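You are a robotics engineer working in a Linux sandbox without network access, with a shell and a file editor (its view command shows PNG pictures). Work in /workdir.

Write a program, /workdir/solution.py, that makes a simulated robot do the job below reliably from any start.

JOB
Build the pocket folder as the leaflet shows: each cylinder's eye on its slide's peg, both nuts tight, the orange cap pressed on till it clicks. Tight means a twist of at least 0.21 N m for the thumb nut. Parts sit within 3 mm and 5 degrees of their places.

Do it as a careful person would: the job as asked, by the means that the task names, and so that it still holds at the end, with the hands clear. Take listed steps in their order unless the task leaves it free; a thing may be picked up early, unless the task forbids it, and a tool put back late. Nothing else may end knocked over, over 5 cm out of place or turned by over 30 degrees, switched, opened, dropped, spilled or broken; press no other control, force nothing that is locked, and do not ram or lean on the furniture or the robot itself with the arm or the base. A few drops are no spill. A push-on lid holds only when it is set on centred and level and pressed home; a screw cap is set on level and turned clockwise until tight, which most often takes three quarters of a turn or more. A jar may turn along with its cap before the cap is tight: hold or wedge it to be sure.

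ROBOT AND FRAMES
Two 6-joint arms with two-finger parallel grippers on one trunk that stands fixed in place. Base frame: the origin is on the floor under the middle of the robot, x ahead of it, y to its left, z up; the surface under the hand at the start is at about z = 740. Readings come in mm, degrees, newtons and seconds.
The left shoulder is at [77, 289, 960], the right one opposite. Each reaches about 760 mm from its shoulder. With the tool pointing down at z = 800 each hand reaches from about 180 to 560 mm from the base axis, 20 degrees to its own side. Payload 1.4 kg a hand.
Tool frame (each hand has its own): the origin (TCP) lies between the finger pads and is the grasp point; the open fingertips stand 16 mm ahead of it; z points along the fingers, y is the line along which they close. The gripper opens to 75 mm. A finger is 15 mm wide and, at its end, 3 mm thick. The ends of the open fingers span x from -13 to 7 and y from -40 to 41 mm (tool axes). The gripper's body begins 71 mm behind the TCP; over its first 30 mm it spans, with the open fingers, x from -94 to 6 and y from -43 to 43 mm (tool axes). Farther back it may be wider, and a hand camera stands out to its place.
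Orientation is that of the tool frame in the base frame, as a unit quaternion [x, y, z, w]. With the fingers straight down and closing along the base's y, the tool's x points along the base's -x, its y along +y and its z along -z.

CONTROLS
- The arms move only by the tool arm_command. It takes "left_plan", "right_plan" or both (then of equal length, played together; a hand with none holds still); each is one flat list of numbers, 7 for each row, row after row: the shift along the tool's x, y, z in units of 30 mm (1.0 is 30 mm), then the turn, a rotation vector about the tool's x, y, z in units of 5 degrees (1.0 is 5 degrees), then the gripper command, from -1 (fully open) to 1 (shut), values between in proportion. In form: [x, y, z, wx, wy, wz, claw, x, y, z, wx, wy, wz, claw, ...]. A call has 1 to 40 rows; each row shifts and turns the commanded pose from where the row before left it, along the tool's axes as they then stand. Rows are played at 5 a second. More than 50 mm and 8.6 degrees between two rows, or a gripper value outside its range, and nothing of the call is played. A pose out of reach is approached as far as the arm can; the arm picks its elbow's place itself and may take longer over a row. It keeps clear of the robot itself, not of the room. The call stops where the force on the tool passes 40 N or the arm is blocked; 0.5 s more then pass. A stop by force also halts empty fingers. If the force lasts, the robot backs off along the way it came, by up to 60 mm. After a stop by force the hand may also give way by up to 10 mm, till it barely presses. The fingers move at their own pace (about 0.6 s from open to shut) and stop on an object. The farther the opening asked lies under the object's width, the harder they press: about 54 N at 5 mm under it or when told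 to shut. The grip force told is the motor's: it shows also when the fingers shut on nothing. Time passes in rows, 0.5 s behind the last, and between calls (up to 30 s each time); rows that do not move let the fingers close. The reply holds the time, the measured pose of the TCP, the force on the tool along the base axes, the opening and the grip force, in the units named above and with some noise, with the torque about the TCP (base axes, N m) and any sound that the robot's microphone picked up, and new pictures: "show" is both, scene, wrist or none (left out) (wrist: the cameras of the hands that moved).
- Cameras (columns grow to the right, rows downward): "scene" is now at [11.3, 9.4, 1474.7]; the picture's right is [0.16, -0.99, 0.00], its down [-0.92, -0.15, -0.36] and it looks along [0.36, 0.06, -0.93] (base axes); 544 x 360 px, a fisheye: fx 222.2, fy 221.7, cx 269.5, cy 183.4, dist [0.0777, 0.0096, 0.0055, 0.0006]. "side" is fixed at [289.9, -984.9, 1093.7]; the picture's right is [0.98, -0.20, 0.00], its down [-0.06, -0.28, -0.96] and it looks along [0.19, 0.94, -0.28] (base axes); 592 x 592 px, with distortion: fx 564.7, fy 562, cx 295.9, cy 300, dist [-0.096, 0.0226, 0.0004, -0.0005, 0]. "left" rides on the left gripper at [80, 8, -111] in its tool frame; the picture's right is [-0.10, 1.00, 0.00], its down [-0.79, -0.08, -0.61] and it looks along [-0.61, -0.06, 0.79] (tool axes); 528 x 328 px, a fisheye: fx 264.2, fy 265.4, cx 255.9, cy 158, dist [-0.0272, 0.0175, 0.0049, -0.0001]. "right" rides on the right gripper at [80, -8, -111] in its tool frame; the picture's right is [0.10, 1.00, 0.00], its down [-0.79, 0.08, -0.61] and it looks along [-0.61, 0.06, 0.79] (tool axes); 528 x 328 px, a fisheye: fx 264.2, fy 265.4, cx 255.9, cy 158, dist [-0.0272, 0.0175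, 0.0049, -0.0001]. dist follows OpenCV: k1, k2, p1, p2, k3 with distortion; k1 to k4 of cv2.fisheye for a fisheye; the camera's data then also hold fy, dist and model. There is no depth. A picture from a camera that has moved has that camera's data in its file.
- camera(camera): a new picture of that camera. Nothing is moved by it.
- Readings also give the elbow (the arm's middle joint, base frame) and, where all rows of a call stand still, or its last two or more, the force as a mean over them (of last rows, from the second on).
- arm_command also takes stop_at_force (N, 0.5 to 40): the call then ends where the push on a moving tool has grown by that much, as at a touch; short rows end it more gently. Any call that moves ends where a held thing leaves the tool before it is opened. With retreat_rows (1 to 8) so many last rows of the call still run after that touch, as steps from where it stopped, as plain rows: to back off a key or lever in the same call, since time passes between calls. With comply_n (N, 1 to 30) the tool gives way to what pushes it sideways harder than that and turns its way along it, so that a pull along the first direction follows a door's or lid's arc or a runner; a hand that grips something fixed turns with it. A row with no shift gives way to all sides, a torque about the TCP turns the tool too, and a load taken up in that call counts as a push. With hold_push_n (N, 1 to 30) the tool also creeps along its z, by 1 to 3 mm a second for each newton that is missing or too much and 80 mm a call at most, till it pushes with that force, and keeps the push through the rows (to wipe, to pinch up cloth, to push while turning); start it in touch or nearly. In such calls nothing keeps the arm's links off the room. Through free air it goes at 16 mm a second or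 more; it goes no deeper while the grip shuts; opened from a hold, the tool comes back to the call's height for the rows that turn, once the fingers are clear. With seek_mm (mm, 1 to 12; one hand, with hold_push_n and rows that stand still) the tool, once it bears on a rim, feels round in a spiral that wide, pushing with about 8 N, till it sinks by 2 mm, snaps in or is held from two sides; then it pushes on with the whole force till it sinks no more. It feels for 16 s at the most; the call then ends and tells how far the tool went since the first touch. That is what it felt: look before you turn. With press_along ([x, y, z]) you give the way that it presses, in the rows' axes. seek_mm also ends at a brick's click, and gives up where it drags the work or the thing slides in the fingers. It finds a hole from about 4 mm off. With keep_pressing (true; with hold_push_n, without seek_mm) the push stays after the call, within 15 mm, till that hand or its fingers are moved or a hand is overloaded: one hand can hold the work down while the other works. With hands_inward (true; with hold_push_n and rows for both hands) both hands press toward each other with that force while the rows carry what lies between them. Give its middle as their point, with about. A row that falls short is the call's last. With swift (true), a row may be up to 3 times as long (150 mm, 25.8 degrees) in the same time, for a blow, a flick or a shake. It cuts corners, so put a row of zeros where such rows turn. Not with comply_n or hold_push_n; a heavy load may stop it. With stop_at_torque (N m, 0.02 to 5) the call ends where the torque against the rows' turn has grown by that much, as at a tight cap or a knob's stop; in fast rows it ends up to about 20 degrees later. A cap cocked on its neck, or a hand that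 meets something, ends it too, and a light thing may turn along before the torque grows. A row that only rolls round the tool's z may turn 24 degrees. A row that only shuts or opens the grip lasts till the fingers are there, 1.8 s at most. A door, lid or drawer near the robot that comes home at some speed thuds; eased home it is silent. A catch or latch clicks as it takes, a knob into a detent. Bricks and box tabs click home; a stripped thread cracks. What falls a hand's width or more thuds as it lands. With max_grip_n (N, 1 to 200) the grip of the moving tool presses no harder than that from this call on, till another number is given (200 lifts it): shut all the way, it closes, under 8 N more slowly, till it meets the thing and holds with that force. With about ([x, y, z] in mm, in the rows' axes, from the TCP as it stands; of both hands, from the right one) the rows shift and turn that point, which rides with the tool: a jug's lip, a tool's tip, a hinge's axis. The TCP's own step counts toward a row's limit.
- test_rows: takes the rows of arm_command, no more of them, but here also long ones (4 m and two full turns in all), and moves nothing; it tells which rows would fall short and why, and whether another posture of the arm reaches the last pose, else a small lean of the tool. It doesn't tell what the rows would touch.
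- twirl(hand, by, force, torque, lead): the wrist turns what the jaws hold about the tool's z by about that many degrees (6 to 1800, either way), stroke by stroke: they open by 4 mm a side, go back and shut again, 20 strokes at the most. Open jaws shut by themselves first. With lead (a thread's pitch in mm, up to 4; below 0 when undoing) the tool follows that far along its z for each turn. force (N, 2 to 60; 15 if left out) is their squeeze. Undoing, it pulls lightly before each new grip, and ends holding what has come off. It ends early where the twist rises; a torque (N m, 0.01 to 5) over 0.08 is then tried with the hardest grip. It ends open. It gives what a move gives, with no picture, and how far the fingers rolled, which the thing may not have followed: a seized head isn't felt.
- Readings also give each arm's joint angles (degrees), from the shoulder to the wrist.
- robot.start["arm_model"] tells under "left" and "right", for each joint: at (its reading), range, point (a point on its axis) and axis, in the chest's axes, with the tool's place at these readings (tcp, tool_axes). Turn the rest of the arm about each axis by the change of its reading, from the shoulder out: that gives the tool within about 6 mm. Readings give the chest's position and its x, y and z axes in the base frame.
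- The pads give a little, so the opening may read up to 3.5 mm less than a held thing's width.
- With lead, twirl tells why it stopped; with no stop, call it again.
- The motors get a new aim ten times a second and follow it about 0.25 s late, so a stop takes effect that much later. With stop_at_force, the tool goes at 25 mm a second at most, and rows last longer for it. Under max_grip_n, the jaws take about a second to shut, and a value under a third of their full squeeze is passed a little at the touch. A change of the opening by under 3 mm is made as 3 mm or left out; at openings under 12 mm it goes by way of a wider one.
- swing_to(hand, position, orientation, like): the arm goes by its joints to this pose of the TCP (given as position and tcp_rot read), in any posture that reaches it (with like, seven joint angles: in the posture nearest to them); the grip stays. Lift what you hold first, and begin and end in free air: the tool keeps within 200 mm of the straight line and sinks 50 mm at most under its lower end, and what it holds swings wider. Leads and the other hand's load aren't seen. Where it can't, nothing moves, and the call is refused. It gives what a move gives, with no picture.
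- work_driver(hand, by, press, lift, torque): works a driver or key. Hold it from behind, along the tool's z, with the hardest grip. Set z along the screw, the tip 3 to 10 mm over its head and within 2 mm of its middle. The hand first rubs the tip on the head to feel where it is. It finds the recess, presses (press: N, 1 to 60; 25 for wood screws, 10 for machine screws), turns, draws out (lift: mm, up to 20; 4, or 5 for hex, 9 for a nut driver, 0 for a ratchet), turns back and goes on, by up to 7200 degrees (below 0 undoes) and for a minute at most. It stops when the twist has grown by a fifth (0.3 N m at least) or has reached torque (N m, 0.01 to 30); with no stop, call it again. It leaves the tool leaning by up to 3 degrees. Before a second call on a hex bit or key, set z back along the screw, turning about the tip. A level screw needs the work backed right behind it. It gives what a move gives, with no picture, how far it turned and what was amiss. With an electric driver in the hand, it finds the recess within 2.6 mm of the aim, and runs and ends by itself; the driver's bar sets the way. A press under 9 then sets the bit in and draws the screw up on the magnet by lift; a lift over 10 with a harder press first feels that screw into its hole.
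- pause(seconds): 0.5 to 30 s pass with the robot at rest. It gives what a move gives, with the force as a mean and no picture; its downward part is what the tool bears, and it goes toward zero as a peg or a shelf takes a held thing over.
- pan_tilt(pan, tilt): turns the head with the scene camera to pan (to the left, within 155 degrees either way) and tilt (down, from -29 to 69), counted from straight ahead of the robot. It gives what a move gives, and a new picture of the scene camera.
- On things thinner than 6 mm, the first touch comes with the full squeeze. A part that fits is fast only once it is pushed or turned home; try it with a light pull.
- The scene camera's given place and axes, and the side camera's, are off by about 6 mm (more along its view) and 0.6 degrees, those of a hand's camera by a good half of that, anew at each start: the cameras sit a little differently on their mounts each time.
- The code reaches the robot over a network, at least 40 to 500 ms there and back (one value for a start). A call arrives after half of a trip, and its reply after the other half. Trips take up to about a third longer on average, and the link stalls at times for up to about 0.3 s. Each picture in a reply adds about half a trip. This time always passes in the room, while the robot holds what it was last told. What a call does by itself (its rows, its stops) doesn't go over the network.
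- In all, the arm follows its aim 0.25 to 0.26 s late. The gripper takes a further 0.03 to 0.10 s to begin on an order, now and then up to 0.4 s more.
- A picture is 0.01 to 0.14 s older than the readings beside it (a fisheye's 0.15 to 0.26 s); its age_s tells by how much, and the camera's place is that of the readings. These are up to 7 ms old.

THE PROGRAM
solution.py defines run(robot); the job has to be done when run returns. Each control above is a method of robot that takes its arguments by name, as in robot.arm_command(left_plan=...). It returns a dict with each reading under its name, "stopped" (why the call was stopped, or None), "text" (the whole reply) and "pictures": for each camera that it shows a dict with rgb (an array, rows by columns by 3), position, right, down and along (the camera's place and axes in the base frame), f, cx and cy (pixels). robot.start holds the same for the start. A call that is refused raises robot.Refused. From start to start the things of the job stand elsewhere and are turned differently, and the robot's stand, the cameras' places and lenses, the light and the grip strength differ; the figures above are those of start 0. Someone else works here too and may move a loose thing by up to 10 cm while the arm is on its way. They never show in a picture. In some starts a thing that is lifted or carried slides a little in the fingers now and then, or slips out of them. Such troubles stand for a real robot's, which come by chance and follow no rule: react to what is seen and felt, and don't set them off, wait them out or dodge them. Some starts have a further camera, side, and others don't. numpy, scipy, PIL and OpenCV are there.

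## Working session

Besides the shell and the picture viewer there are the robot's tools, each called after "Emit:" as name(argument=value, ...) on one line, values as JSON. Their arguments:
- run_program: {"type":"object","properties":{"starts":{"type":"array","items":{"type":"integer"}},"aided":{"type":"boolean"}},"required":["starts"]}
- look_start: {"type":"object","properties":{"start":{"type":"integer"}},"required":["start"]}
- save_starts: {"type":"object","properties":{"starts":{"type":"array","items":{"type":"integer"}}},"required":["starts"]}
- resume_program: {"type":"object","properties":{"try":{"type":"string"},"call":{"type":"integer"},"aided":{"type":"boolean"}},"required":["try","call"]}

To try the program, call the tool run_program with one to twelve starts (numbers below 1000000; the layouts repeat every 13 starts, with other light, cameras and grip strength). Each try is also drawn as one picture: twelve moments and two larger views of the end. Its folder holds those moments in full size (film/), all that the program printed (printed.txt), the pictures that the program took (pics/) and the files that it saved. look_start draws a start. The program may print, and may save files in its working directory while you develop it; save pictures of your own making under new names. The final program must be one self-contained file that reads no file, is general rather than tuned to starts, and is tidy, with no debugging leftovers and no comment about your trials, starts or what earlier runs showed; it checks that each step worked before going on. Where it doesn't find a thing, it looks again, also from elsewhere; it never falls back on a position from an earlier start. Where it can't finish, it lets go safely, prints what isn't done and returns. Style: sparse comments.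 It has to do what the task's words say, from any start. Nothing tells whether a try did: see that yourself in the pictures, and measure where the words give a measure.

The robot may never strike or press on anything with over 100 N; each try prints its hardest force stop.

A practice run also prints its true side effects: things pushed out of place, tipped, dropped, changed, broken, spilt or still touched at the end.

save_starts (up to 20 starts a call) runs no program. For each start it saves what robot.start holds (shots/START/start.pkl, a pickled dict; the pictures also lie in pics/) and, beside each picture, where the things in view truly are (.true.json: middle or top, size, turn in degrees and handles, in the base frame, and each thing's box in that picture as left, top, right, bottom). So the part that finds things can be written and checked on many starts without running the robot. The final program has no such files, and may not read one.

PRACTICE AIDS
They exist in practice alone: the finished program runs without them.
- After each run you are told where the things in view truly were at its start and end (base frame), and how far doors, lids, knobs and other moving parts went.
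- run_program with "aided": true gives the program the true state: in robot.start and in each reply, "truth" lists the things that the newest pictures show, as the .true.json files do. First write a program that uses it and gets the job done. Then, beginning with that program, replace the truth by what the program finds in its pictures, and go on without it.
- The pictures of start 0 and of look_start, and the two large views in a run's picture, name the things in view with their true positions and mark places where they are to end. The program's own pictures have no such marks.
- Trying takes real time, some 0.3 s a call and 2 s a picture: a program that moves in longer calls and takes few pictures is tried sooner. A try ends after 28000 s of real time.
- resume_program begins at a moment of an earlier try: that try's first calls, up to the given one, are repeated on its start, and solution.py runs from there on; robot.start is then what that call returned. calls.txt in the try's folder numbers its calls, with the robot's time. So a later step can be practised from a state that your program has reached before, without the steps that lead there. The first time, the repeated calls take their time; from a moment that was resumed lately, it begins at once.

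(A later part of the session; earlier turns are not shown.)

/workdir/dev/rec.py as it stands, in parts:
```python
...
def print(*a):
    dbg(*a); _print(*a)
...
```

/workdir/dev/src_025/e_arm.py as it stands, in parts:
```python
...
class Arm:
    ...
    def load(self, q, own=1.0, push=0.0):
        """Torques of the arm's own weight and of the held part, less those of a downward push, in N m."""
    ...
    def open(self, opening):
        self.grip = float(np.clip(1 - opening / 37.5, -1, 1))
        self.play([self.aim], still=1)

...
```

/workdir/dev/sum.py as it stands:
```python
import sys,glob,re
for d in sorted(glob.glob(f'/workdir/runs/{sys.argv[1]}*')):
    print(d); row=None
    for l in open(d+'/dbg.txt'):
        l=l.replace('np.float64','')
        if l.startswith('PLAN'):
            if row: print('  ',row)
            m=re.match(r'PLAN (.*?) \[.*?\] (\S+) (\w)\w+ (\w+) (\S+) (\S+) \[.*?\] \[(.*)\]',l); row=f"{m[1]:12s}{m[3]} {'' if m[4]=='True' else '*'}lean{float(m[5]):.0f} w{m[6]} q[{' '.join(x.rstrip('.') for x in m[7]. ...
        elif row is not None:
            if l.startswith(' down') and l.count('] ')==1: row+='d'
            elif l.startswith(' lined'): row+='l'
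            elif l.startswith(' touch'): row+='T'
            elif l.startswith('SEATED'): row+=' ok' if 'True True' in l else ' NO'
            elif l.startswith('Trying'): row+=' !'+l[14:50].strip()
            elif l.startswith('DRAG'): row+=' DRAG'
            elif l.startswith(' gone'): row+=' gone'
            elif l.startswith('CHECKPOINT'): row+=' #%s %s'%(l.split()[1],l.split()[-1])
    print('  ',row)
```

```bash
cd /workdir && python3 dev/sum.py 025; grep -v '^   look\|poise' runs/025_start3/dbg.txt | cut -c1-220 | tail -40
```

```text
/workdir/runs/025_start2
   template    r lean45 w15.0 q[33 29 132 -23 112 25] dlT ok #58 120s
   long slide  l lean10 w42.3 q[40 61 59 50 96 40] dllT ok #88 174s
   long slide  l *lean0 w42.3 q[37 34 114 29 90 7] d
   long slide  r lean0 w42.3 q[11 46 88 44 89 11] dlT ok #133 261s
   short slide l lean35 w42.3 q[36 66 54 25 74 -23] ddlTlTllT ok #184 343s
   short slide l *lean15 w42.3 q[36 28 124 10 91 6] d
   short slide r lean10 w42.3 q[17 60 60 51 82 -47] dlTlllTlTllTlTlTlllTllTlTlllTlT ok #396 708s
   cylinder    r lean10 w29.6 q[15 41 101 39 99 -74] dlT ok #419 744s
   cylinder    r lean15 w29.6 q[41 58 63 47 78 -47] dllT ok #455 812s
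   cylinder    r lean25 w29.6 q[14 59 64 35 105 36] dlT ok #483 862s
   cylinder    r *lean55 w29.6 q[-39 57 80 54 36 -105] d
   cylinder    r lean30 w29.6 q[25 63 58 27 90 1] dllT ok #534 958s
   sleeve      r lean10 w18.0 q[21 48 88 43 100 -89] dllT ok #567 1023s
   sleeve      r lean20 w18.0 q[33 54 72 32 90 3] 
   sleeve      r lean20 w18.0 q[32 55 70 35 80 -26] dllT ok #606 1099s
   bar         r lean15 w23.8 q[12 47 86 41 75 102]  !no free way for the right arm.
   bar         r lean15 w23.8 q[12 47 86 41 75 102] dllllT ok #667 1221s
   nut         r lean0 w27.2 q[16 50 73 55 89 -54] dlT ok #690 1268s
   nut         r lean25 w27.2 q[35 49 75 33 103 33]  gonedlllT ok #727 1332s #799 1577s !the right arm fell short: out of rea #896 1873s
   cap         r lean20 w19.6 q[7 22 130 6 88 -2] dlT ok
/workdir/runs/025_start3
   template    l lean25 w15.0 q[37 61 59 39 102 33] dl !the left arm fell short: stopped in gone
   template    r lean20 w15.0 q[35 58 64 39 103 35]  gone
   template    r lean20 w15.0 q[35 58 64 39 103 35] 
   template    r lean20 w15.0 q[35 58 64 39 103 35] 
   template    r lean20 w15.0 q[35 58 64 39 103 35] 
   template    r lean20 w15.0 q[35 58 64 39 103 35] 
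   template    r lean20 w15.0 q[35 58 64 39 103 35] 
   template    r lean20 w15.0 q[35 58 64 39 103 35] 
   template    r lean20 w15.0 q[35 58 64 39 103 35] 
   template    r lean20 w15.0 q[35 58 64 39 103 35] 
   template    r lean20 w15.0 q[35 58 64 39 103 35] 
   template    r lean20 w15.0 q[35 58 64 39 103 35] 
   template    r lean20 w15.0 q[35 58 64 39 103 35]  gone
   template    r lean20 w15.0 q[35 58 64 39 103 35] 
   template    r lean20 w15.0 q[35 58 64 39 103 35] 
   template    r lean20 w15.0 q[35 58 64 39 103 35] 
   template    r lean20 w15.0 q[35 58 64 39 103 35] 
   template    r lean20 w15.0 q[35 58 64 39 103 35] 
   template    r lean20 w15.0 q[35 58 64 39 103 35] 
   template    r lean20 w15.0 q[35 58 64 39 103 35] 
   template    r lean20 w15.0 q[35 58 64 39 103 35] 
   template    r lean20 w15.0 q[35 58 64 39 103 35] 
   template    r lean20 w15.0 q[35 58 64 39 103 35] 
   template    r lean20 w15.0 q[35 58 64 39 103 35] 
   template    r lean20 w15.0 q[35 58 64 39 103 35]  gone
/workdir/runs/025_start4
   template    l lean10 w15.0 q[26 61 58 52 96 28] dllT ok #65 126s
   long slide  l lean10 w42.3 q[16 50 79 41 94 18] 
   long slide  l lean10 w42.3 q[16 50 79 41 94 18] dlT ok #96 184s
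   long slide  l *lean40 w21.5 q[25 25 134 25 51 -93] d
   long slide  r lean20 w42.3 q[34 60 62 43 98 28] dlT ok #141 275s
   short slide l lean30 w42.3 q[15 63 56 39 69 -43]  gonedlTlT ok #184 358s
   short slide l *lean55 w42.3 q[-16 50 103 -17 55 -29] d
   short slide l lean30 w21.5 q[27 63 57 29 92 4] ddllTlT ok #256 489s
   cylinder    l lean0 w29.6 q[15 50 81 49 91 -72] dlT ok #285 540s
   cylinder    r lean10 w29.6 q[19 54 76 49 78 104] dllT ok #321 613s
   cylinder    l *lean5 w29.6 q[16 30 119 31 96 98] d
   cylinder    l lean40 w29.6 q[20 67 53 29 118 41] dlT ok #372 721s
   cylinder    r *lean40 w29.6 q[1 28 130 15 49 -80] d
   cylinder    l lean45 w29.6 q[27 69 53 12 92 3] dlT ok #421 821s
   sleeve      r lean25 w18.0 q[29 65 51 40 87 -5] dlT ok #450 878s
   sleeve      r *lean10 w18.0 q[35 49 90 54 90 -19] d
   sleeve      l lean10 w18.0 q[23 59 65 54 101 -95] dlT ok #496 972s
   bar         r *lean0 w23.8 q[47 45 96 42 87 -17] d
   bar         l lean15 w23.8 q[16 63 56 57 77 108] dlT ok #543 1070s
   nut         r lean25 w27.2 q[29 63 48 45 87 -5] dlT ok #570 1122s DRAG
   nut         r *lean55 w27.2 q[17 40 116 16 34 -83] d
   nut         l lean5 w27.2 q[21 57 61 62 96 -96] dlT ok #636 1259s #742 1562s #818 1814s
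   cap         r *lean40 w19.6 q[11 42 105 2 64 -36] d
   cap         r lean0 w19.6 q[37 55 72 55 88 -87] dlT ok
/workdir/runs/025_start6
   template    l lean25 w15.0 q[39 62 58 40 107 40] dlT ok #55 97s
   long slide  l lean10 w42.3 q[27 60 61 51 96 32] dlT ok #79 133s DRAG
   long slide  l *lean55 w21.5 q[17 34 129 9 37 -75] dd
   long slide  r lean5 w42.3 q[22 60 61 54 91 22] d !the right arm fell short: stopped in gone
   long slide  r lean5 w42.3 q[22 60 61 54 91 22] d
   long slide  r lean5 w42.3 q[22 60 61 54 91 22] dlT ok #173 301s
   short slide l *lean25 w21.5 q[42 34 113 37 67 -95] dd
   short slide r lean35 w42.3 q[19 64 57 32 66 -39] d !the right arm fell short: stopped in gone
   short slide r lean35 w42.3 q[19 64 56 32 65 -39] dlTlllT ok #254 442s
   short slide l *lean35 w21.5 q[0 56 74 31 62 -51] d
   short slide l lean35 w42.3 q[24 69 47 36 70 -30] dllTlTlTlTlTlTlTlTlTlTlTllT !the short slide would not go on.
   short slide l lean35 w42.3 q[24 69 47 36 70 -30] 
   short slide r lean35 w21.5 q[32 66 53 25 93 6] dllTllTllT ok #518 854s
   cylinder    r lean0 w29.6 q[22 54 74 53 89 -68] dllT ok #545 892s
   cylinder    r *lean15 w29.6 q[36 43 102 49 85 16] d
   cylinder    l lean5 w29.6 q[28 61 60 61 96 -57] dlT ok #590 978s
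   cylinder    r lean45 w39.7 q[12 70 50 29 55 -43]  gone
   cylinder    r lean45 w39.7 q[12 69 50 29 55 -43] dlT ok #619 1027s
   cylinder    r *lean15 w29.6 q[1 43 94 46 104 102] d
   cylinder    r lean50 w29.6 q[32 69 53 7 95 5] dllT ok #666 1108s
   sleeve      r lean15 w18.0 q[11 61 63 52 75 101] dlT ok #690 1154s
   sleeve      r *lean40 w18.0 q[14 28 129 11 50 -71] d
   sleeve      l lean25 w18.0 q[23 58 65 36 77 -30]  gonedlT ok #739 1248s
   bar         r lean35 w23.8 q[22 64 51 49 57 -63] dlT ok #767 1298s
   nut         r lean10 w27.2 q[12 59 59 59 80 103] dlT ok #791 1346s
   nut         r *lean0 w27.2 q[34 33 117 30 89 -85] d
   nut         l lean25 w27.2 q[27 54 66 38 103 29] dlT ok #836 1432s !the fingers would not settle round a !the fingers would not settle round a !the right arm fell short: stopped in
PLAN template [518.4  -30.64 762.  ] 1.9 right True 20.0 15.0 [ 34.  60.  60.  41. 103.  35.] [ 35.  58.  64.  39. 103.  35.]
 new template [518.57 -31.37 762.  ] 0.27 [('template', np.float64(0.0))]
PLAN template [518.57 -31.37 762.  ] 1.9 right True 20.0 15.0 [ 33.  60.  60.  41. 103.  34.] [ 35.  58.  64.  39. 103.  35.]
 new template [518.79 -31.26 762.  ] 0.26 [('template', np.float64(0.0))]
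PLAN template [518.79 -31.26 762.  ] 1.9 right True 20.0 15.0 [ 33.  60.  60.  41. 103.  34.] [ 35.  58.  64.  39. 103.  35.]
 new template [518.54 -30.46 762.  ] 0.31 [('template', np.float64(0.0))]
PLAN template [518.54 -30.46 762.  ] 1.9 right True 20.0 15.0 [ 33.  60.  60.  41. 103.  35.] [ 35.  58.  64.  39. 103.  35.]
 new template [518.35 -30.49 762.  ] 0.28 [('template', np.float64(0.0))]
PLAN template [518.35 -30.49 762.  ] 1.9 right True 20.0 15.0 [ 33.  60.  60.  41. 103.  35.] [ 35.  58.  64.  39. 103.  35.]
 new template [518.71 -30.29 762.  ] 0.25 [('template', np.float64(0.0))]
PLAN template [518.71 -30.29 762.  ] 1.9 right True 20.0 15.0 [ 33.  60.  60.  41. 103.  34.] [ 35.  58.  64.  39. 103.  35.]
 new template [518.43 -30.52 762.  ] 0.28 [('template', np.float64(0.0))]
PLAN template [518.43 -30.52 762.  ] 1.9 right True 20.0 15.0 [ 34.  60.  60.  41. 103.  34.] [ 35.  58.  64.  39. 103.  35.]
 gone template [518.43 -30.52 762.  ]
 new template [519.17 -28.82 762.  ] 0.43 []
PLAN template [519.17 -28.82 762.  ] 1.9 right True 20.0 15.0 [ 34.  61.  60.  41. 103.  33.] [ 35.  58.  64.  39. 103.  35.]
 new template [518.52 -30.15 762.  ] 0.28 [('template', np.float64(0.0))]
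PLAN template [518.52 -30.15 762.  ] 1.9 right True 20.0 15.0 [ 34.  60.  60.  41. 103.  34.] [ 35.  58.  64.  39. 103.  35.]
 new template [518.53 -30.26 762.  ] 0.27 [('template', np.float64(0.0))]
PLAN template [518.53 -30.26 762.  ] 1.9 right True 20.0 15.0 [ 34.  60.  60.  41. 103.  34.] [ 35.  58.  64.  39. 103.  35.]
 new template [518.69 -31.36 762.  ] 0.26 [('template', np.float64(0.0))]
PLAN template [518.69 -31.36 762.  ] 1.9 right True 20.0 15.0 [ 33.  60.  60.  41. 103.  34.] [ 35.  58.  64.  39. 103.  35.]
 new template [518.48 -30.4  762.  ] 0.3 [('template', np.float64(0.0))]
PLAN template [518.48 -30.4  762.  ] 1.9 right True 20.0 15.0 [ 34.  60.  60.  41. 103.  34.] [ 35.  58.  64.  39. 103.  35.]
 new template [518.67 -30.31 762.  ] 0.26 [('template', np.float64(0.0))]
PLAN template [518.67 -30.31 762.  ] 1.9 right True 20.0 15.0 [ 34.  60.  60.  41. 103.  34.] [ 35.  58.  64.  39. 103.  35.]
 new template [518.57 -30.35 762.  ] 0.28 [('template', np.float64(0.0))]
PLAN template [518.57 -30.35 762.  ] 1.9 right True 20.0 15.0 [ 34.  60.  60.  41. 103.  34.] [ 35.  58.  64.  39. 103.  35.]
 new template [518.69 -30.25 762.  ] 0.26 [('template', np.float64(0.0))]
PLAN template [518.69 -30.25 762.  ] 1.9 right True 20.0 15.0 [ 34.  60.  60.  41. 103.  34.] [ 35.  58.  64.  39. 103.  35.]
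 new template [518.48 -30.44 762.  ] 0.28 [('template', np.float64(0.0))]
PLAN template [518.48 -30.44 762.  ] 1.9 right True 20.0 15.0 [ 34.  60.  60.  41. 103.  34.] [ 35.  58.  64.  39. 103.  35.]
 new template [518.57 -30.34 762.  ] 0.28 [('template', np.float64(0.0))]
PLAN template [518.57 -30.34 762.  ] 1.9 right True 20.0 15.0 [ 34.  60.  60.  41. 103.  34.] [ 35.  58.  64.  39. 103.  35.]
 new template [518.63 -30.28 762.  ] 0.28 [('template', np.float64(0.0))]
PLAN template [518.63 -30.28 762.  ] 1.9 right True 20.0 15.0 [ 34.  60.  60.  41. 103.  34.] [ 35.  58.  64.  39. 103.  35.]
 new template [518.81 -31.29 762.  ] 0.28 [('template', np.float64(0.0))]
PLAN template [518.81 -31.29 762.  ] 1.9 right True 20.0 15.0 [ 34.  60.  60.  41. 103.  34.] [ 35.  58.  64.  39. 103.  35.]
 gone template [518.81 -31.29 762.  ]
Stopped: a step made no headway. Not done: 1 x template, 2 x long slide, 2 x short slide, 4 x cylinder, 2 x sleeve, 1 x bar, 2 x nut, 1 x cap, tightening the nuts.
```

```bash
cd /workdir && grep -n -B14 -A12 'left the tool' runs/025_start3/dbg.txt | cut -c1-200 | sed -n 1,34p; echo; sed -n '/CHECKPOINT 836/,$p' runs/025_start6/dbg.txt | cut -c1-230
```

```text
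48-    poise 1.7 [-0.14 -0.2   0.18 -0.48 -0.11 -0.01]
49-    poise 1.46 [ 0.07 -0.71  1.03 -0.62  0.19 -0.14]
50-    poise 1.29 [ 0.04  0.09  0.06 -0.24 -0.16  0.09]
51-    poise 1.46 [ 0.06 -0.26  0.06  0.22 -0.06 -0.01]
52-    poise 0.56 [ 0.06  0.35 -1.03  0.91  0.01 -0.01]
53-   look 18 #51 98s l [ 0.5  0.1  0.1  0.  -0.1  0. ] pla:0.86/558 tem:0.92/187 [-0.   0.1  0.   0.   0.   0.1]
54- lined 0.9 [ 1.06  2.75  7.86  0.92 -0.74  0.05]
55-    poise 1.35 [ 0.14 -0.16 -0.06  0.13  0.07  0.24]
56-    poise 1.52 [-0.09 -0.14  0.73 -0.35 -0.08 -0.11]
57-    poise 2.19 [ 0.09 -0.15 -0.6   0.11  0.06  0.23]
58-    poise 4.28 [-0.09 -0.61  1.6  -0.5  -0.09 -0.27]
59-    poise 2.38 [ 0.08 -0.6   1.5  -0.78  0.06 -0.01]
60-    poise 1.07 [-0.14 -0.04  0.13 -0.1  -0.16 -0.21]
61-    poise 1.78 [-0.05  0.   -0.19 -0.19 -0.05  0.18]
62:  !! 59 arm_command stopped in row 9 (left hand): the held thing left the tool; the commanded pose is now the measured one []
63:Trying again: the left arm fell short: stopped in row 9 (left hand): the held thing left the tool; the commanded pose is now the measured one.
64- gone template [521.15 -33.07 798.24]
65-   look 19 #66 128s l [ 0.1  0.1  0.  -0.   0.   0.2] pla:0.80/529 cyl:0.96/78 nut:0.96/64 cyl:0.76/57
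66- new template [518.1  -32.86 762.  ] 0.47 []
67-PLAN template [518.1  -32.86 762.  ] 2.2 right True 20.0 15.0 [ 33.  60.  61.  41. 103.  33.] [ 35.  58.  64.  39. 103.  35.]
68-   look 20 #69 140s r [ 0.2 -0.8 -0.5  0.1  0.  -0.2] pla:0.82/598 cyl:0.83/89 sle:0.93/67 cyl?:0.74/6 tem?:0.38/190
69- gone template [518.1  -32.86 762.  ]
70-   look 21 #72 144s r [ 1.1  0.2  0.8  0.  -0.  -0. ] pla:0.85/375 cyl:0.91/142 nut:0.84/10 lon:0.93/75 cyl:0.92/89 sle:0.96/70 cyl:0.83/10
71- new template [518.96 -28.73 762.  ] 0.42 []
72-PLAN template [518.96 -28.73 762.  ] 1.9 right True 20.0 15.0 [ 34.  60.  60.  41. 103.  33.] [ 35.  58.  64.  39. 103.  35.]
73-   look 22 #74 148s r [-1.2 -0.   0.4  0.1 -0.1 -0.1] pla:0.84/569 cyl:0.82/90 sle:0.95/68 cyl?:0.77/7 tem?:0.36/159
74- new template [518.61 -31.08 762.  ] 0.31 [('template', np.float64(0.0))]
75-PLAN template [518.61 -31.08 762.  ] 1.9 right True 20.0 15.0 [ 34.  60.  60.  41. 103.  34.] [ 35.  58.  64.  39. 103.  35.]

CHECKPOINT 836 tighten nut 1432s
STROKE right 160 14.999999999999996
   look 204 #839 1444s r [-0.1  0.6  0.6 -0.1  0.1  0.1] pla:0.84/264 nut:0.95/132
   look 205 #842 1448s r [-0.1 -1.1 -1.6  0.  -0.1  0.1] pla:0.85/245 nut:0.92/135
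 straddle [-0.32  0.26 -0.51 -0.26 -0.44  0.31]
 turned [-0.01, 0.08, 0.07] 27.0 [ 0.1  0.6  2.6 -0.1 -0.1 -0.7] [(545, -118, 796, 62, 0)]
   look 206 #844 1456s r [-1.8 -0.7  0.7 -0.4  0.7 -1. ] pla:0.80/238
   look 207 #846 1462s r [ 1.  -0.4 -0.1 -0.  -0.3  0.6] pla:0.84/253 nut:0.94/136
 back 5.3 [-3.6  2.6  1.  -0.7 -0.3  0.9]
 turned [0.03, 0.13, 0.09] 26.8 [-3.4  0.9  1.8 -0.4 -1.1 -1.2] [(545, -118, 796, -98, 0)]
   look 208 #849 1478s r [ 1.4 -0.2  0.4 -0.  -0.7  0.8] pla:0.86/237 nut:0.95/136
 back 4.7 [-0.8  1.6 -0.8  0.2 -0.1  1.1]
 turned [0.07, 0.05, 0.09] 26.5 [-1.5  0.6 -0.7 -0.6 -0.4 -1.6] [(545, -118, 796, 103, 0)]
   look 209 #852 1494s r [ 1.   0.4  0.7 -0.1 -0.6  0.6] pla:0.85/245 nut:0.95/136
 back 4.3 [-1.   1.2  1.4 -0.1 -0.2  0.3]
 turned [0.01, -0.02, 0.1] 27.0 [-0.8  0.2  2.4 -0.1 -0.2 -1.2] [(545, -118, 795, -57, 0)]
   look 210 #855 1509s r [ 0.9  0.4  1.2 -0.  -0.8  0.6] pla:0.83/236 nut:0.90/136
 back 3.9 [ 0.1 -0.7  1.3  0.   0.1  0.4]
 turned [-0.04, 0.1, 0.08] 27.0 [-0.5  0.2  1.6 -0.4  0.1 -1.3] [(545, -118, 795, 142, 0)]
  !! 857 arm_command None ["right hand out of reach, approached as far as the arm can: row 1 (row 1: the arm can't take that pose from this posture;"]
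   look 211 #858 1519s r [-1.9 -1.  -0.4  0.   0.1 -0.5] pla:0.82/238 nut:0.95/136
 back 2.9 [ -1.1   1.2   1.3  41.    0.2 153.3]
  !! 859 arm_command None ['right hand out of reach, approached as far as the arm can: row 8 (row 8: joint 6 at its end (1 is at the shoulder); shor']
 turned [-0.07, -0.07, 0.12] 27.0 [ 0.2 -1.5  1.1  7.2  0.1 32.3] [(545, -118, 795, 107, 0)]
   look 212 #861 1528s r [ 1.1 -0.2 -0.2  0.1 -0.3  0.3] pla:0.81/277 nut:0.96/133
 back 3.2 [  0.4  10.3 -12.5  10.1  -0.8  32.9]
   look 213 #864 1534s r [ 0.4 -0.1 -1.   0.1 -0.   0. ] pla:0.80/257 nut:0.95/127
   look 214 #869 1545s r [ 0.1  0.2 -1.   0.  -0.1  0.1] pla:0.82/268 nut:0.95/115
 straddle [ -7.53  12.23 -11.56   6.99  -2.38  31.73]
   look 215 #875 1560s r [ 0.4  0.8 -1.7 -0.  -0.4  0.2] pla:0.81/245 nut:0.90/126
 straddle [-13.43  14.29 -10.54   4.82  -3.71  29.37]
   look 216 #881 1575s r [ 0.2  1.1 -2.   0.1 -0.2 -0. ] pla:0.81/243 nut:0.90/125
 straddle [-10.94  14.59 -11.15   3.46  -2.74  26.72]
   look 217 #887 1590s r [ 0.2  1.4 -1.9 -0.1 -0.3  0. ] pla:0.81/233 nut:0.90/110
 straddle [ -8.69  21.5  -12.13   0.98  -1.41  24.67]
Trying again: the fingers would not settle round a nut.
STROKE right 160 14.999999999999996
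   look 218 #893 1606s r [-0.4  0.4 -1.7  0.2  0.1 -0.1] pla:0.78/236 nut:0.91/107
   look 219 #898 1616s r [ 0.4  1.8 -0.8 -0.3 -0.3  0. ] pla:0.82/224 nut:0.85/112
 straddle [-11.4   20.13 -10.08  -0.02  -1.87  21.46]
   look 220 #904 1629s r [ 0.8  3.4  0.4 -0.3 -0.  -0.2] pla:0.84/221 nut:0.89/112
 straddle [-10.38  20.35 -10.46  -1.07  -0.95  18.25]
   look 221 #910 1642s r [-0.1  3.9 -0.  -0.2 -0.  -0.5] pla:0.83/218 nut:0.91/112
 straddle [ -9.32  20.9  -10.52  -1.61  -0.41  15.03]
   look 222 #916 1653s r [ 0.1  4.1 -0.9 -0.4 -0.3 -0.3] pla:0.79/228 nut:0.95/112
 straddle [ -8.22  21.6  -10.47  -1.24  -0.63  12.36]
Trying again: the fingers would not settle round a nut.
STROKE right 160 14.999999999999996
   look 223 #922 1664s r [ 0.6  3.  -0.9 -0.2  0.1 -0.3] pla:0.79/225 nut:0.93/112
   look 224 #927 1673s r [-0.8  6.8 -2.6 -0.6 -0.5 -0.9] pla:0.83/224 nut:0.94/112
 straddle [ -7.15  21.36 -10.96  -2.69  -0.82   9.71]
   look 225 #933 1684s r [-0.5  4.8 -1.8 -0.3 -0.1 -0.5] pla:0.82/244 nut:0.94/113
 straddle [ -6.11  21.47 -10.89  -2.92  -0.23   6.4 ]
  !! 938 arm_command stopped in row 5 (right hand): the force on the tool passed its limit at 43 N (the readings are from after the stop); the commanded pose is now the measured one ['stops so far: 1, the hardest at 43 N']
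Trying again: the right arm fell short: stopped in row 5 (right hand): the force on the tool passed its limit at 43 N (the readings are from after the stop); the commanded pose is now the measured one.
  !! 939 arm_command stopped in row 6 (right hand): the force on the tool passed its limit at 61 N (the readings are from after the stop); the commanded pose is now the measured one ['stops so far: 2, the hardest at 61 N']
Stopped: the right arm fell short: stopped in row 6 (right hand): the force on the tool passed its limit at 61 N (the readings are from after the stop); the commanded pose is now the measured one. Not done: 1 x cap, tightening the
```

```bash
cd /workdir && python3 - <<'E'
import pickle,numpy as np
np.set_printoptions(precision=2,suppress=True,linewidth=200)
L,V,T=pickle.load(open('/workdir/runs/025_start6/log.pkl','rb'))
for i in list(range(853,862))+[937,938,939]:
    n,k,r=L[i]
    if n=='camera': continue
    print(i,n,r['right_joint angles'],[l for l in r['text'].split('\n') if 'reach' in l or 'joints allow' in l], len(k.get('right_plan',[]))//7, r['right_contact_force'])
print(np.array(L[857][1]['right_plan']).reshape(-1,7)[:3])
L,V,T=pickle.load(open('/workdir/runs/025_start2/log.pkl','rb'))
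for i,(n,k,r) in enumerate(L):
    if 'out of reach' in r.get('text',''): print(i,L[i-1][2].get('right_joint angles'),r['right_joint angles'],[l for l in r['text'].split('\n') if 'reach' in l])
E
grep -n -B6 -A10 'fell short\|no free way' runs/025_start2/dbg.txt | cut -c1-200
```

```text
853 arm_command [20.7, 65.9, 0.0, 41.4, 70.0, 104.3, 81.0] ["right joints allow a turn about the tool's z of: [30.0, -20.0]"] 24 [-11.1, -6.7, 1.1]
854 arm_command [20.2, 65.6, 0.0, 41.9, 69.3, 74.8, -78.3] ["right joints allow a turn about the tool's z of: [20.0, -30.0]"] 24 [-14.7, -3.4, 0.0]
856 arm_command [20.7, 65.4, 0.0, 42.4, 69.3, 103.9, 80.8] ["right joints allow a turn about the tool's z of: [30.0, -20.0]"] 24 [-11.4, -5.3, 1.4]
857 arm_command [20.6, 65.5, 0.0, 42.2, 69.4, 103.9, 80.9] ["right hand out of reach, approached as far as the arm can: row 1 (row 1: the arm can't take that pose from this posture; short by 0.0 mm and 3.0 degrees)", "right joints allow a turn about the tool's z of: [30.0, -20.0]"] 24 [7.1, 3.3, 1.0]
859 arm_command [20.7, 67.7, 0.0, 37.9, 78.9, 102.9, 116.6] ['right hand out of reach, approached as far as the arm can: row 8 (row 8: joint 6 at its end (1 is at the shoulder); short by 1.0 mm and 7.0 degrees)', "right joints allow a turn about the tool's z of: [0.0, -10.0]"] 24 [-10.9, -4.9, 0.0]
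860 arm_command [20.0, 55.3, 0.0, 59.1, 52.9, 78.8, -43.3] ["right joints allow a turn about the tool's z of: [170.0, -70.0]"] 24 [-12.4, -2.2, -0.1]
937 arm_command [20.4, 65.0, 0.0, 43.6, 72.8, 74.4, -74.6] ["right joints allow a turn about the tool's z of: [40.0, -40.0]"] 8 [-8.8, 0.3, 38.6]
938 arm_command [20.5, 63.0, 0.0, 44.8, 72.0, 74.1, -74.7] ["right joints allow a turn about the tool's z of: [30.0, -40.0]"] 5 [-8.5, -1.6, 2.9]
939 arm_command [21.0, 73.6, 0.0, 23.3, 87.4, 76.0, -82.3] ["right joints allow a turn about the tool's z of: [0.0, -20.0]"] 7 [-4.5, 0.1, 3.0]
[[ 0.    0.    0.   -0.    0.   -0.   -0.17]
 [-0.07  0.18 -0.47 -0.65  0.08 -0.79 -0.17]
 [-0.09  0.19 -0.46 -0.66  0.02 -0.8  -0.17]]
826 [33.1, 63.6, 0.0, 45.4, 68.1, 103.4, 86.9] [33.1, 63.6, 0.0, 45.9, 68.0, 103.3, 87.4] ["right hand out of reach, approached as far as the arm can: row 1 (row 1: the arm can't take that pose from this posture; short by 0.0 mm and 3.0 degrees)"]
829 [27.4, 63.1, 0.0, 48.9, 68.2, 89.0, 116.9] [23.3, 65.2, 0.0, 43.8, 69.4, 89.5, 117.0] ['right hand out of reach, approached as far as the arm can: row 12 (row 12: joint 6 at its end (1 is at the shoulder); short by 1.0 mm and 3.0 degrees)']
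830 [23.3, 65.2, 0.0, 43.8, 69.4, 89.5, 117.0] [23.1, 65.3, 0.0, 43.8, 69.4, 89.5, 117.0] ['right hand out of reach, approached as far as the arm can: row 1 (row 1: joint 6 at its end (1 is at the shoulder); short by 6.0 mm and 5.0 degrees)']
453- touch 0 [ 0.31 -1.2  -0.77 -0.31  0.44 -0.1 ] [-3.4, -1.9, 6.3]
454- sound [ 0.31 -1.2  -0.77] -1.6 -74.7 in
455-   look 145 #606 1099s r [ 0.  -0.3 -0.3  0.1  0.   0.1] pla:0.82/281 sle:0.97/103
456-SEATED sleeve True True [-0.53 -0.09  0.33 -0.45 -0.28  0.  ] [(495, -22, 763, -74, 0)]
457-CHECKPOINT 606 before bar 1099s
458-PLAN bar [ 242.47 -508.63  744.7 ] 2.2 right True 15.0 23.8 [-36.  34. 121.  31. 103. -58.] [ 12.  47.  86.  41.  75. 102.]
459:Trying again: no free way for the right arm.
460-PLAN bar [ 242.47 -508.63  744.7 ] 2.2 right True 15.0 23.8 [-36.  34. 121.  31. 103. -58.] [ 12.  47.  86.  41.  75. 102.]
461-   look 146 #612 1114s r [-0.3 -0.   1.5 -0.1  0.2 -0.1] pla:0.92/49 bar:0.97/70
462-   look 147 #615 1119s r [ 0.1 -0.4  0.5  0.   0.1  0. ] pla:0.66/6 bar:0.96/46
463- down [-0.02 -1.92 -0.27  0.11 -0.18  0.64] 0.2540267680033139
464-   look 148 #617 1121s r [-0.1 -0.1  0.1 -0.  -0.   0. ] pla:0.64/6 bar:0.94/33
465- shut 23.4 [ 0.13  0.18  0.11  0.32 -0.14  0.26]
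466-   look 149 #623 1136s r [ 1.   1.   2.3 -0.2 -0.4  0.1] pla:0.79/180 bar:0.94/33 [-0.   0.1 -0.1 -0.   0.4 -0.1]
467-    poise 0.74 [-0.07  0.05  0.26 -0.17 -0.   -0.07]
468-    poise 0.54 [ 0.01  0.27 -0.24  0.32 -0.1   0.02]
469-    poise 0.99 [-0.01  0.08 -0.13  0.35  0.12 -0.05]
--
643- turned [-0.01, 0.18, 0.14] 27.1 [ 3.1 -0.2 -1.  -0.3  0.7 -1.1] [(495, -22, 794, 157, 0)]
644-  !! 826 arm_command None ["right hand out of reach, approached as far as the arm can: row 1 (row 1: the arm can't take that pose from this posture;"]
645-   look 200 #827 1686s r [-1.1 -0.5  0.7  0.1 -0.1 -0.1] pla:0.84/256 nut:0.90/135
646- back 2.5 [ -4.2   2.9   3.4  44.3   0.5 169.8]
647-  !! 829 arm_command None ['right hand out of reach, approached as far as the arm can: row 12 (row 12: joint 6 at its end (1 is at the shoulder); sh']
648-  !! 830 arm_command None ['right hand out of reach, approached as far as the arm can: row 1 (row 1: joint 6 at its end (1 is at the shoulder); shor']
649:Trying again: the right arm fell short: out of reach.
650-STROKE right 176 14.999999999999996
651-   look 201 #836 1715s r [ 1.3 -0.6 -1.1  0.2 -0.2  0.2] pla:0.84/171 nut:0.95/130
652-   look 202 #840 1722s r [ 0.1  0.2 -0.7  0.1 -0.1 -0. ] pla:0.85/167 nut:0.87/135
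653- straddle [-0.64 -1.97 -5.66  0.66  0.25 -0.15]
654-   look 203 #844 1728s r [ 0.4 -0.3 -0.3  0.1 -0.1  0. ] pla:0.85/166 nut:0.85/135
655- straddle [-0.22 -1.42 -2.03  0.24  0.07  0.11]
656- turned [0.15, 0.05, 0.06] 27.4 [ 2.7 -0.1  4.1  0.   0.2 -0.9] [(495, -22, 794, 37, 0)]
657-   look 204 #846 1736s r [ 0.6  1.   1.4  0.2 -0.   0.1] pla:0.85/232
658-   look 205 #848 1742s r [ 0.2  0.8  0.2  0.1 -0.1 -0. ] pla:0.83/170 nut:0.89/135
659- back 2.5 [-2.5 -1.4 -4.6  0.5 -0.1  0.9]
```

```bash
cd /workdir && sed -n '/CHECKPOINT 184/,/CHECKPOINT 396/p' runs/025_start2/dbg.txt | grep -v 'poise\|look' | cut -c1-150 | tail -42; sed -n '/CHECKPOINT 254/,/CHECKPOINT 518/p' runs/025_start6/dbg.txt | grep -v 'poise\|look' | cut -c1-150; grep -h 'out of reach' runs/02[2345]*/dbg.txt | cut -c60-200 | sed 's/row [0-9]*//g' | sort | uniq -c
```

```text
CHECKPOINT 184 before short slide 343s
PLAN short slide [552.47 174.11 752.1 ] 8.7 left False 15.0 42.3 [ 16.  59.  66.  38.  85. -18.] [ 36.  28. 124.  10.  91.   6.]
 down [ 0.46  1.81  0.06  0.01  0.01 -0.15] -0.17179686036058683
 shut 42.2 [-0.89 -0.12 -0.89 -0.14 -0.35  0.63]
PLAN short slide [338.7  120.13 752.1 ] 1.5 right True 10.0 42.3 [54. 60. 62. 55. 99. 85.] [ 17.  60.  60.  51.  82. -47.]
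 down [-2.48  0.41 -2.7   0.09  0.03  0.13] 3.0945100373793366
 shut 42.2 [-2.12  0.32 -1.14  0.3   0.12  0.12]
 lined 0.5 [ 2.93  2.62 10.83  0.82 -0.88  0.07]
 touch 0 [-1.6  -0.99  1.37 -0.32  0.6   0.01] [-1.4, -1.0, 4.1]
 lined 0.88 [ 3.53  2.32 11.36  0.7  -0.65  0.11]
 lined 0.89 [ 1.43  0.46  4.7  -0.04  0.15 -0.05]
 lined 0.16 [ 3.14  3.1  10.76  1.02 -0.67  0.17]
 touch 0 [0.59 1.06 8.18 0.3  0.13 0.17] [-1.6, 0.0, 5.0]
 lined 0.69 [ 2.15  1.9   8.65  0.47 -0.79  0.09]
 touch 0 [ 0.07  0.13  7.94 -0.11 -0.47  0.05] [-5.6, -1.9, 5.4]
 lined 2.02 [ 2.18 -0.18  6.15  0.01  0.08 -0.19]
 lined 0.69 [ 2.61  3.25  9.41  1.02 -0.9   0.16]
 touch 0 [ 0.7   2.22  8.58  0.64 -0.41  0.19] [-1.7, -0.8, 6.1]
 lined 0.08 [ 2.59  2.54  9.08  0.78 -0.65  0.09]
 touch (0.9+0j) [ 0.39  1.66  8.24 -0.   -0.28 -0.03] [1.1, 0.7, 6.7]
 lined 0.2 [ 2.42  2.15  7.75  0.64 -0.72 -0.28]
 touch (-0.8+0.5j) [-0.05  0.25  7.69  0.35 -0.36 -0.33] [-1.7, -0.6, 5.5]
 lined 1.96 [ 4.55  2.18  8.79  1.48 -1.32 -0.16]
 lined 0.84 [ 2.94  3.4   9.33  0.97 -1.22 -0.21]
 lined 0.34 [ 1.48  1.62  6.04  0.55 -0.51 -0.08]
 touch (0.1-0.8j) [ 0.37  0.45  6.67  0.59  0.13 -0.06] [-6.2, -1.4, 6.2]
 lined 2.49 [ 2.93 -0.03  8.23  0.07 -0.23 -0.28]
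 lined 0.4 [ 2.8   2.17  8.95  0.68 -1.07  0.15]
 touch (0.9+0.7j) [-0.33  1.68  7.23  0.45 -0.7   0.12] [2.3, 0.7, 5.7]
 lined 0.67 [ 2.41  1.48  7.51  0.81 -0.4   0.2 ]
 touch (-1.6-0.2j) [ 0.3  -1.33  7.63  0.19  0.3   0.05] [-3.1, -1.0, 5.1]
 lined 1.28 [ 3.17  3.31  8.13  1.12 -1.26 -0.02]
 lined 1.47 [ 1.67  1.5   8.97  0.16 -0.38 -0.31]
 lined 0.89 [ 3.3   3.11  8.99  1.18 -1.05  0.  ]
 touch (1.5-0.6j) [ 1.5   2.64  6.52  0.62 -0.7  -0.24] [-2.6, -1.3, 5.8]
 lined 0.45 [ 3.02  2.39  9.36  3.13 -0.75 -0.33]
 touch (-0.5+1.2j) [-1.93 -0.35  1.81  2.29 -0.08 -0.42] [-3.7, -1.4, 5.7]
SEATED short slide True True [-1.69 -0.93  1.86 -0.04 -0.4   0.03] [(534, -163, 764, -26, 0)]
CHECKPOINT 396 before cylinder 708s
CHECKPOINT 254 before short slide 442s
PLAN short slide [645.34 240.62 752.1 ] 11.8 left False 35.0 21.5 [  2.  63.  63.  23.  76. -20.] [  0.  56.  74.  31.  62. -51.]
 down [ 2.91 -1.63  0.09  0.38  0.41 -0.5 ] -1.7440829349527576
 shut 21.0 [ 0.71  0.15  1.2  -0.07 -0.03 -0.32]
PLAN short slide [586.05 238.91 752.1 ] 4.8 left True 35.0 42.3 [ 10.  51.  87.  14. 113.  39.] [ 24.  69.  47.  36.  70. -30.]
 down [ 0.4   0.57 -0.83 -0.26  0.43  0.19] 0.4491389147925702
 shut 42.0 [ 0.15  0.08 -1.22  0.77 -0.37  1.46]
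 lined 1.08 [ 1.69 -1.25  8.77 -0.75 -0.35 -0.03]
 lined 0.3 [ 1.79 -2.59  9.02 -0.77 -0.38  0.03]
 touch 0 [-0.61  0.39  3.93  0.1   0.36  0.14] [-11.2, 5.0, 5.8]
 lined 0.51 [ 1.78 -2.7   8.5  -0.71 -0.55 -0.13]
 touch 0 [-0.6   0.42  4.16  0.1   0.01 -0.05] [-9.0, 3.9, 5.2]
 lined 0.58 [ 1.2  -2.11  6.3  -0.55 -0.25 -0.27]
 touch 0 [-1.28  0.81  4.28  0.15  0.33 -0.14] [-7.7, 3.4, 6.1]
 lined 0.64 [ 2.65 -2.22 10.2  -0.73 -0.81 -0.09]
 touch (0.9+0j) [ 0.7  -2.23  6.98 -0.57 -0.34 -0.14] [0.5, 0.1, 6.7]
 lined 0.22 [ 1.46 -1.81  7.38 -0.4  -0.28 -0.01]
 touch (-0.8+0.5j) [ 0.63 -0.69  6.62  0.34 -0.    0.02] [-2.4, 1.2, 6.0]
 lined 0.5 [ 1.87 -2.88  9.17 -0.59 -0.87  0.21]
 touch (0.1-0.8j) [-0.09 -3.2   6.8  -0.52 -0.46  0.1 ] [-11.0, 6.6, 5.5]
 lined 0.65 [ 2.18 -1.65  8.38 -0.75 -0.44 -0.06]
 touch (0.9+0.7j) [ 1.54 -1.33  6.88 -0.66 -0.07 -0.01] [-10.9, 5.0, 6.9]
 lined 0.23 [ 1.52 -1.48  6.01 -0.38 -0.24  0.  ]
 touch (-1.6-0.2j) [-0.81  0.71  4.32 -0.    0.11 -0.1 ] [-5.6, 3.0, 5.6]
 lined 0.1 [ 1.95 -2.4   9.24 -0.69 -0.9   0.04]
 touch (1.5-0.6j) [-0.54 -2.69  6.89 -0.67 -0.41  0.03] [2.7, 0.2, 6.2]
 lined 0.55 [ 1.46 -1.31  6.99 -0.61 -0.34 -0.08]
 touch (-0.5+1.2j) [ 1.24  0.13  7.04 -0.43 -0.11 -0.04] [1.4, 0.8, 6.0]
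 lined 0.7 [ 0.69 -0.94  5.36 -0.5  -0.21 -0.06]
 touch (-1-1.2j) [-2.26  0.74  4.29 -0.34  0.05 -0.02] [-0.8, 1.5, 5.9]
 lined 0.76 [ 2.48 -1.87  8.27 -0.83 -0.62  0.05]
 lined 0.51 [ 2.83 -3.95 13.22 -0.99 -1.13 -0.01]
 touch (2.2+0.5j) [ 0.37 -3.28  6.86 -0.46 -0.34  0.  ] [-6.6, 3.6, 6.1]
Trying again: the short slide would not go on.
PLAN short slide [389.17 -14.47 752.1 ] 4.9 left True 35.0 42.3 [ 45.  35. 118.  -7. 100.  17.] [ 24.  69.  47.  36.  70. -30.]
 new sleeve [ 699.6  -269.91  750.77] 0.34 []
PLAN short slide [401.03 -21.69 752.1 ] 6.0 right True 35.0 21.5 [ 39.  35. 118.  -8.  79. -15.] [32. 66. 53. 25. 93.  6.]
 down [-1.03  0.46 -0.56 -0.18 -0.18 -0.06] 1.0482484956734197
 shut 21.0 [-2.29 -0.28 -0.38 -0.03 -0.4  -0.07]
 lined 0.93 [ 2.5  -0.51  7.46  0.31 -0.75 -0.22]
 lined 0.6 [ 2.49 -0.01  8.87  0.04 -1.   -0.16]
 touch 0 [-1.65  0.1   2.25  0.22  0.51 -0.12] [-1.6, -1.0, 6.3]
 lined 0.73 [ 2.44 -0.11  8.58 -0.17 -0.91 -0.36]
 lined 0.52 [ 2.87  0.21 10.24  0.13 -0.79  0.05]
 touch 0 [-1.68 -0.04  2.31  0.37  0.64  0.13] [-1.2, -1.8, 5.1]
 lined 1.58 [ 3.25 -1.17  9.59  0.1  -0.96 -0.  ]
 lined 0.65 [ 2.85  1.01  8.83  0.08 -1.05 -0.1 ]
 touch 0 [-1.48  0.25  2.48  0.07  0.44 -0.13] [-0.3, -0.9, 6.9]
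SEATED short slide True True [-1.46  0.29  1.15  0.06  1.89  0.39] [(584, 23, 766, 26, 3)]
CHECKPOINT 518 before cylinder 854s
     21 
      2  slide, 2 x short slide, 4 x cylinder, 2 x sleeve, 1 x bar, 2 x nut, 1 x cap, tightening the nuts.
      1 1 x template, 2 x long slide, 2 x short slide, 4 x cylinder, 2 x sleeve, 1 x bar, 2 x nut, 1 x cap, tightening the nuts.
      1 ched as far as the arm can:  (: joint 6 at its end (1 is at the shoulder); sh']
      2 ched as far as the arm can:  (: joint 6 at its end (1 is at the shoulder); shor']
      2 ched as far as the arm can:  (: the arm can't take that pose from this posture;"]
      2 ched as far as the arm can:  (: the arm would meet the robot's body; short by 4"]
      2 ched as far as the arm can:  (: the arm would meet the robot's body; short by 5"]
      1 ed as far as the arm can:  (: the arm would meet the robot's body; short by 4."]
      1 hed as far as the arm can:  (: the arm would meet the robot's body; short by 5"]
```

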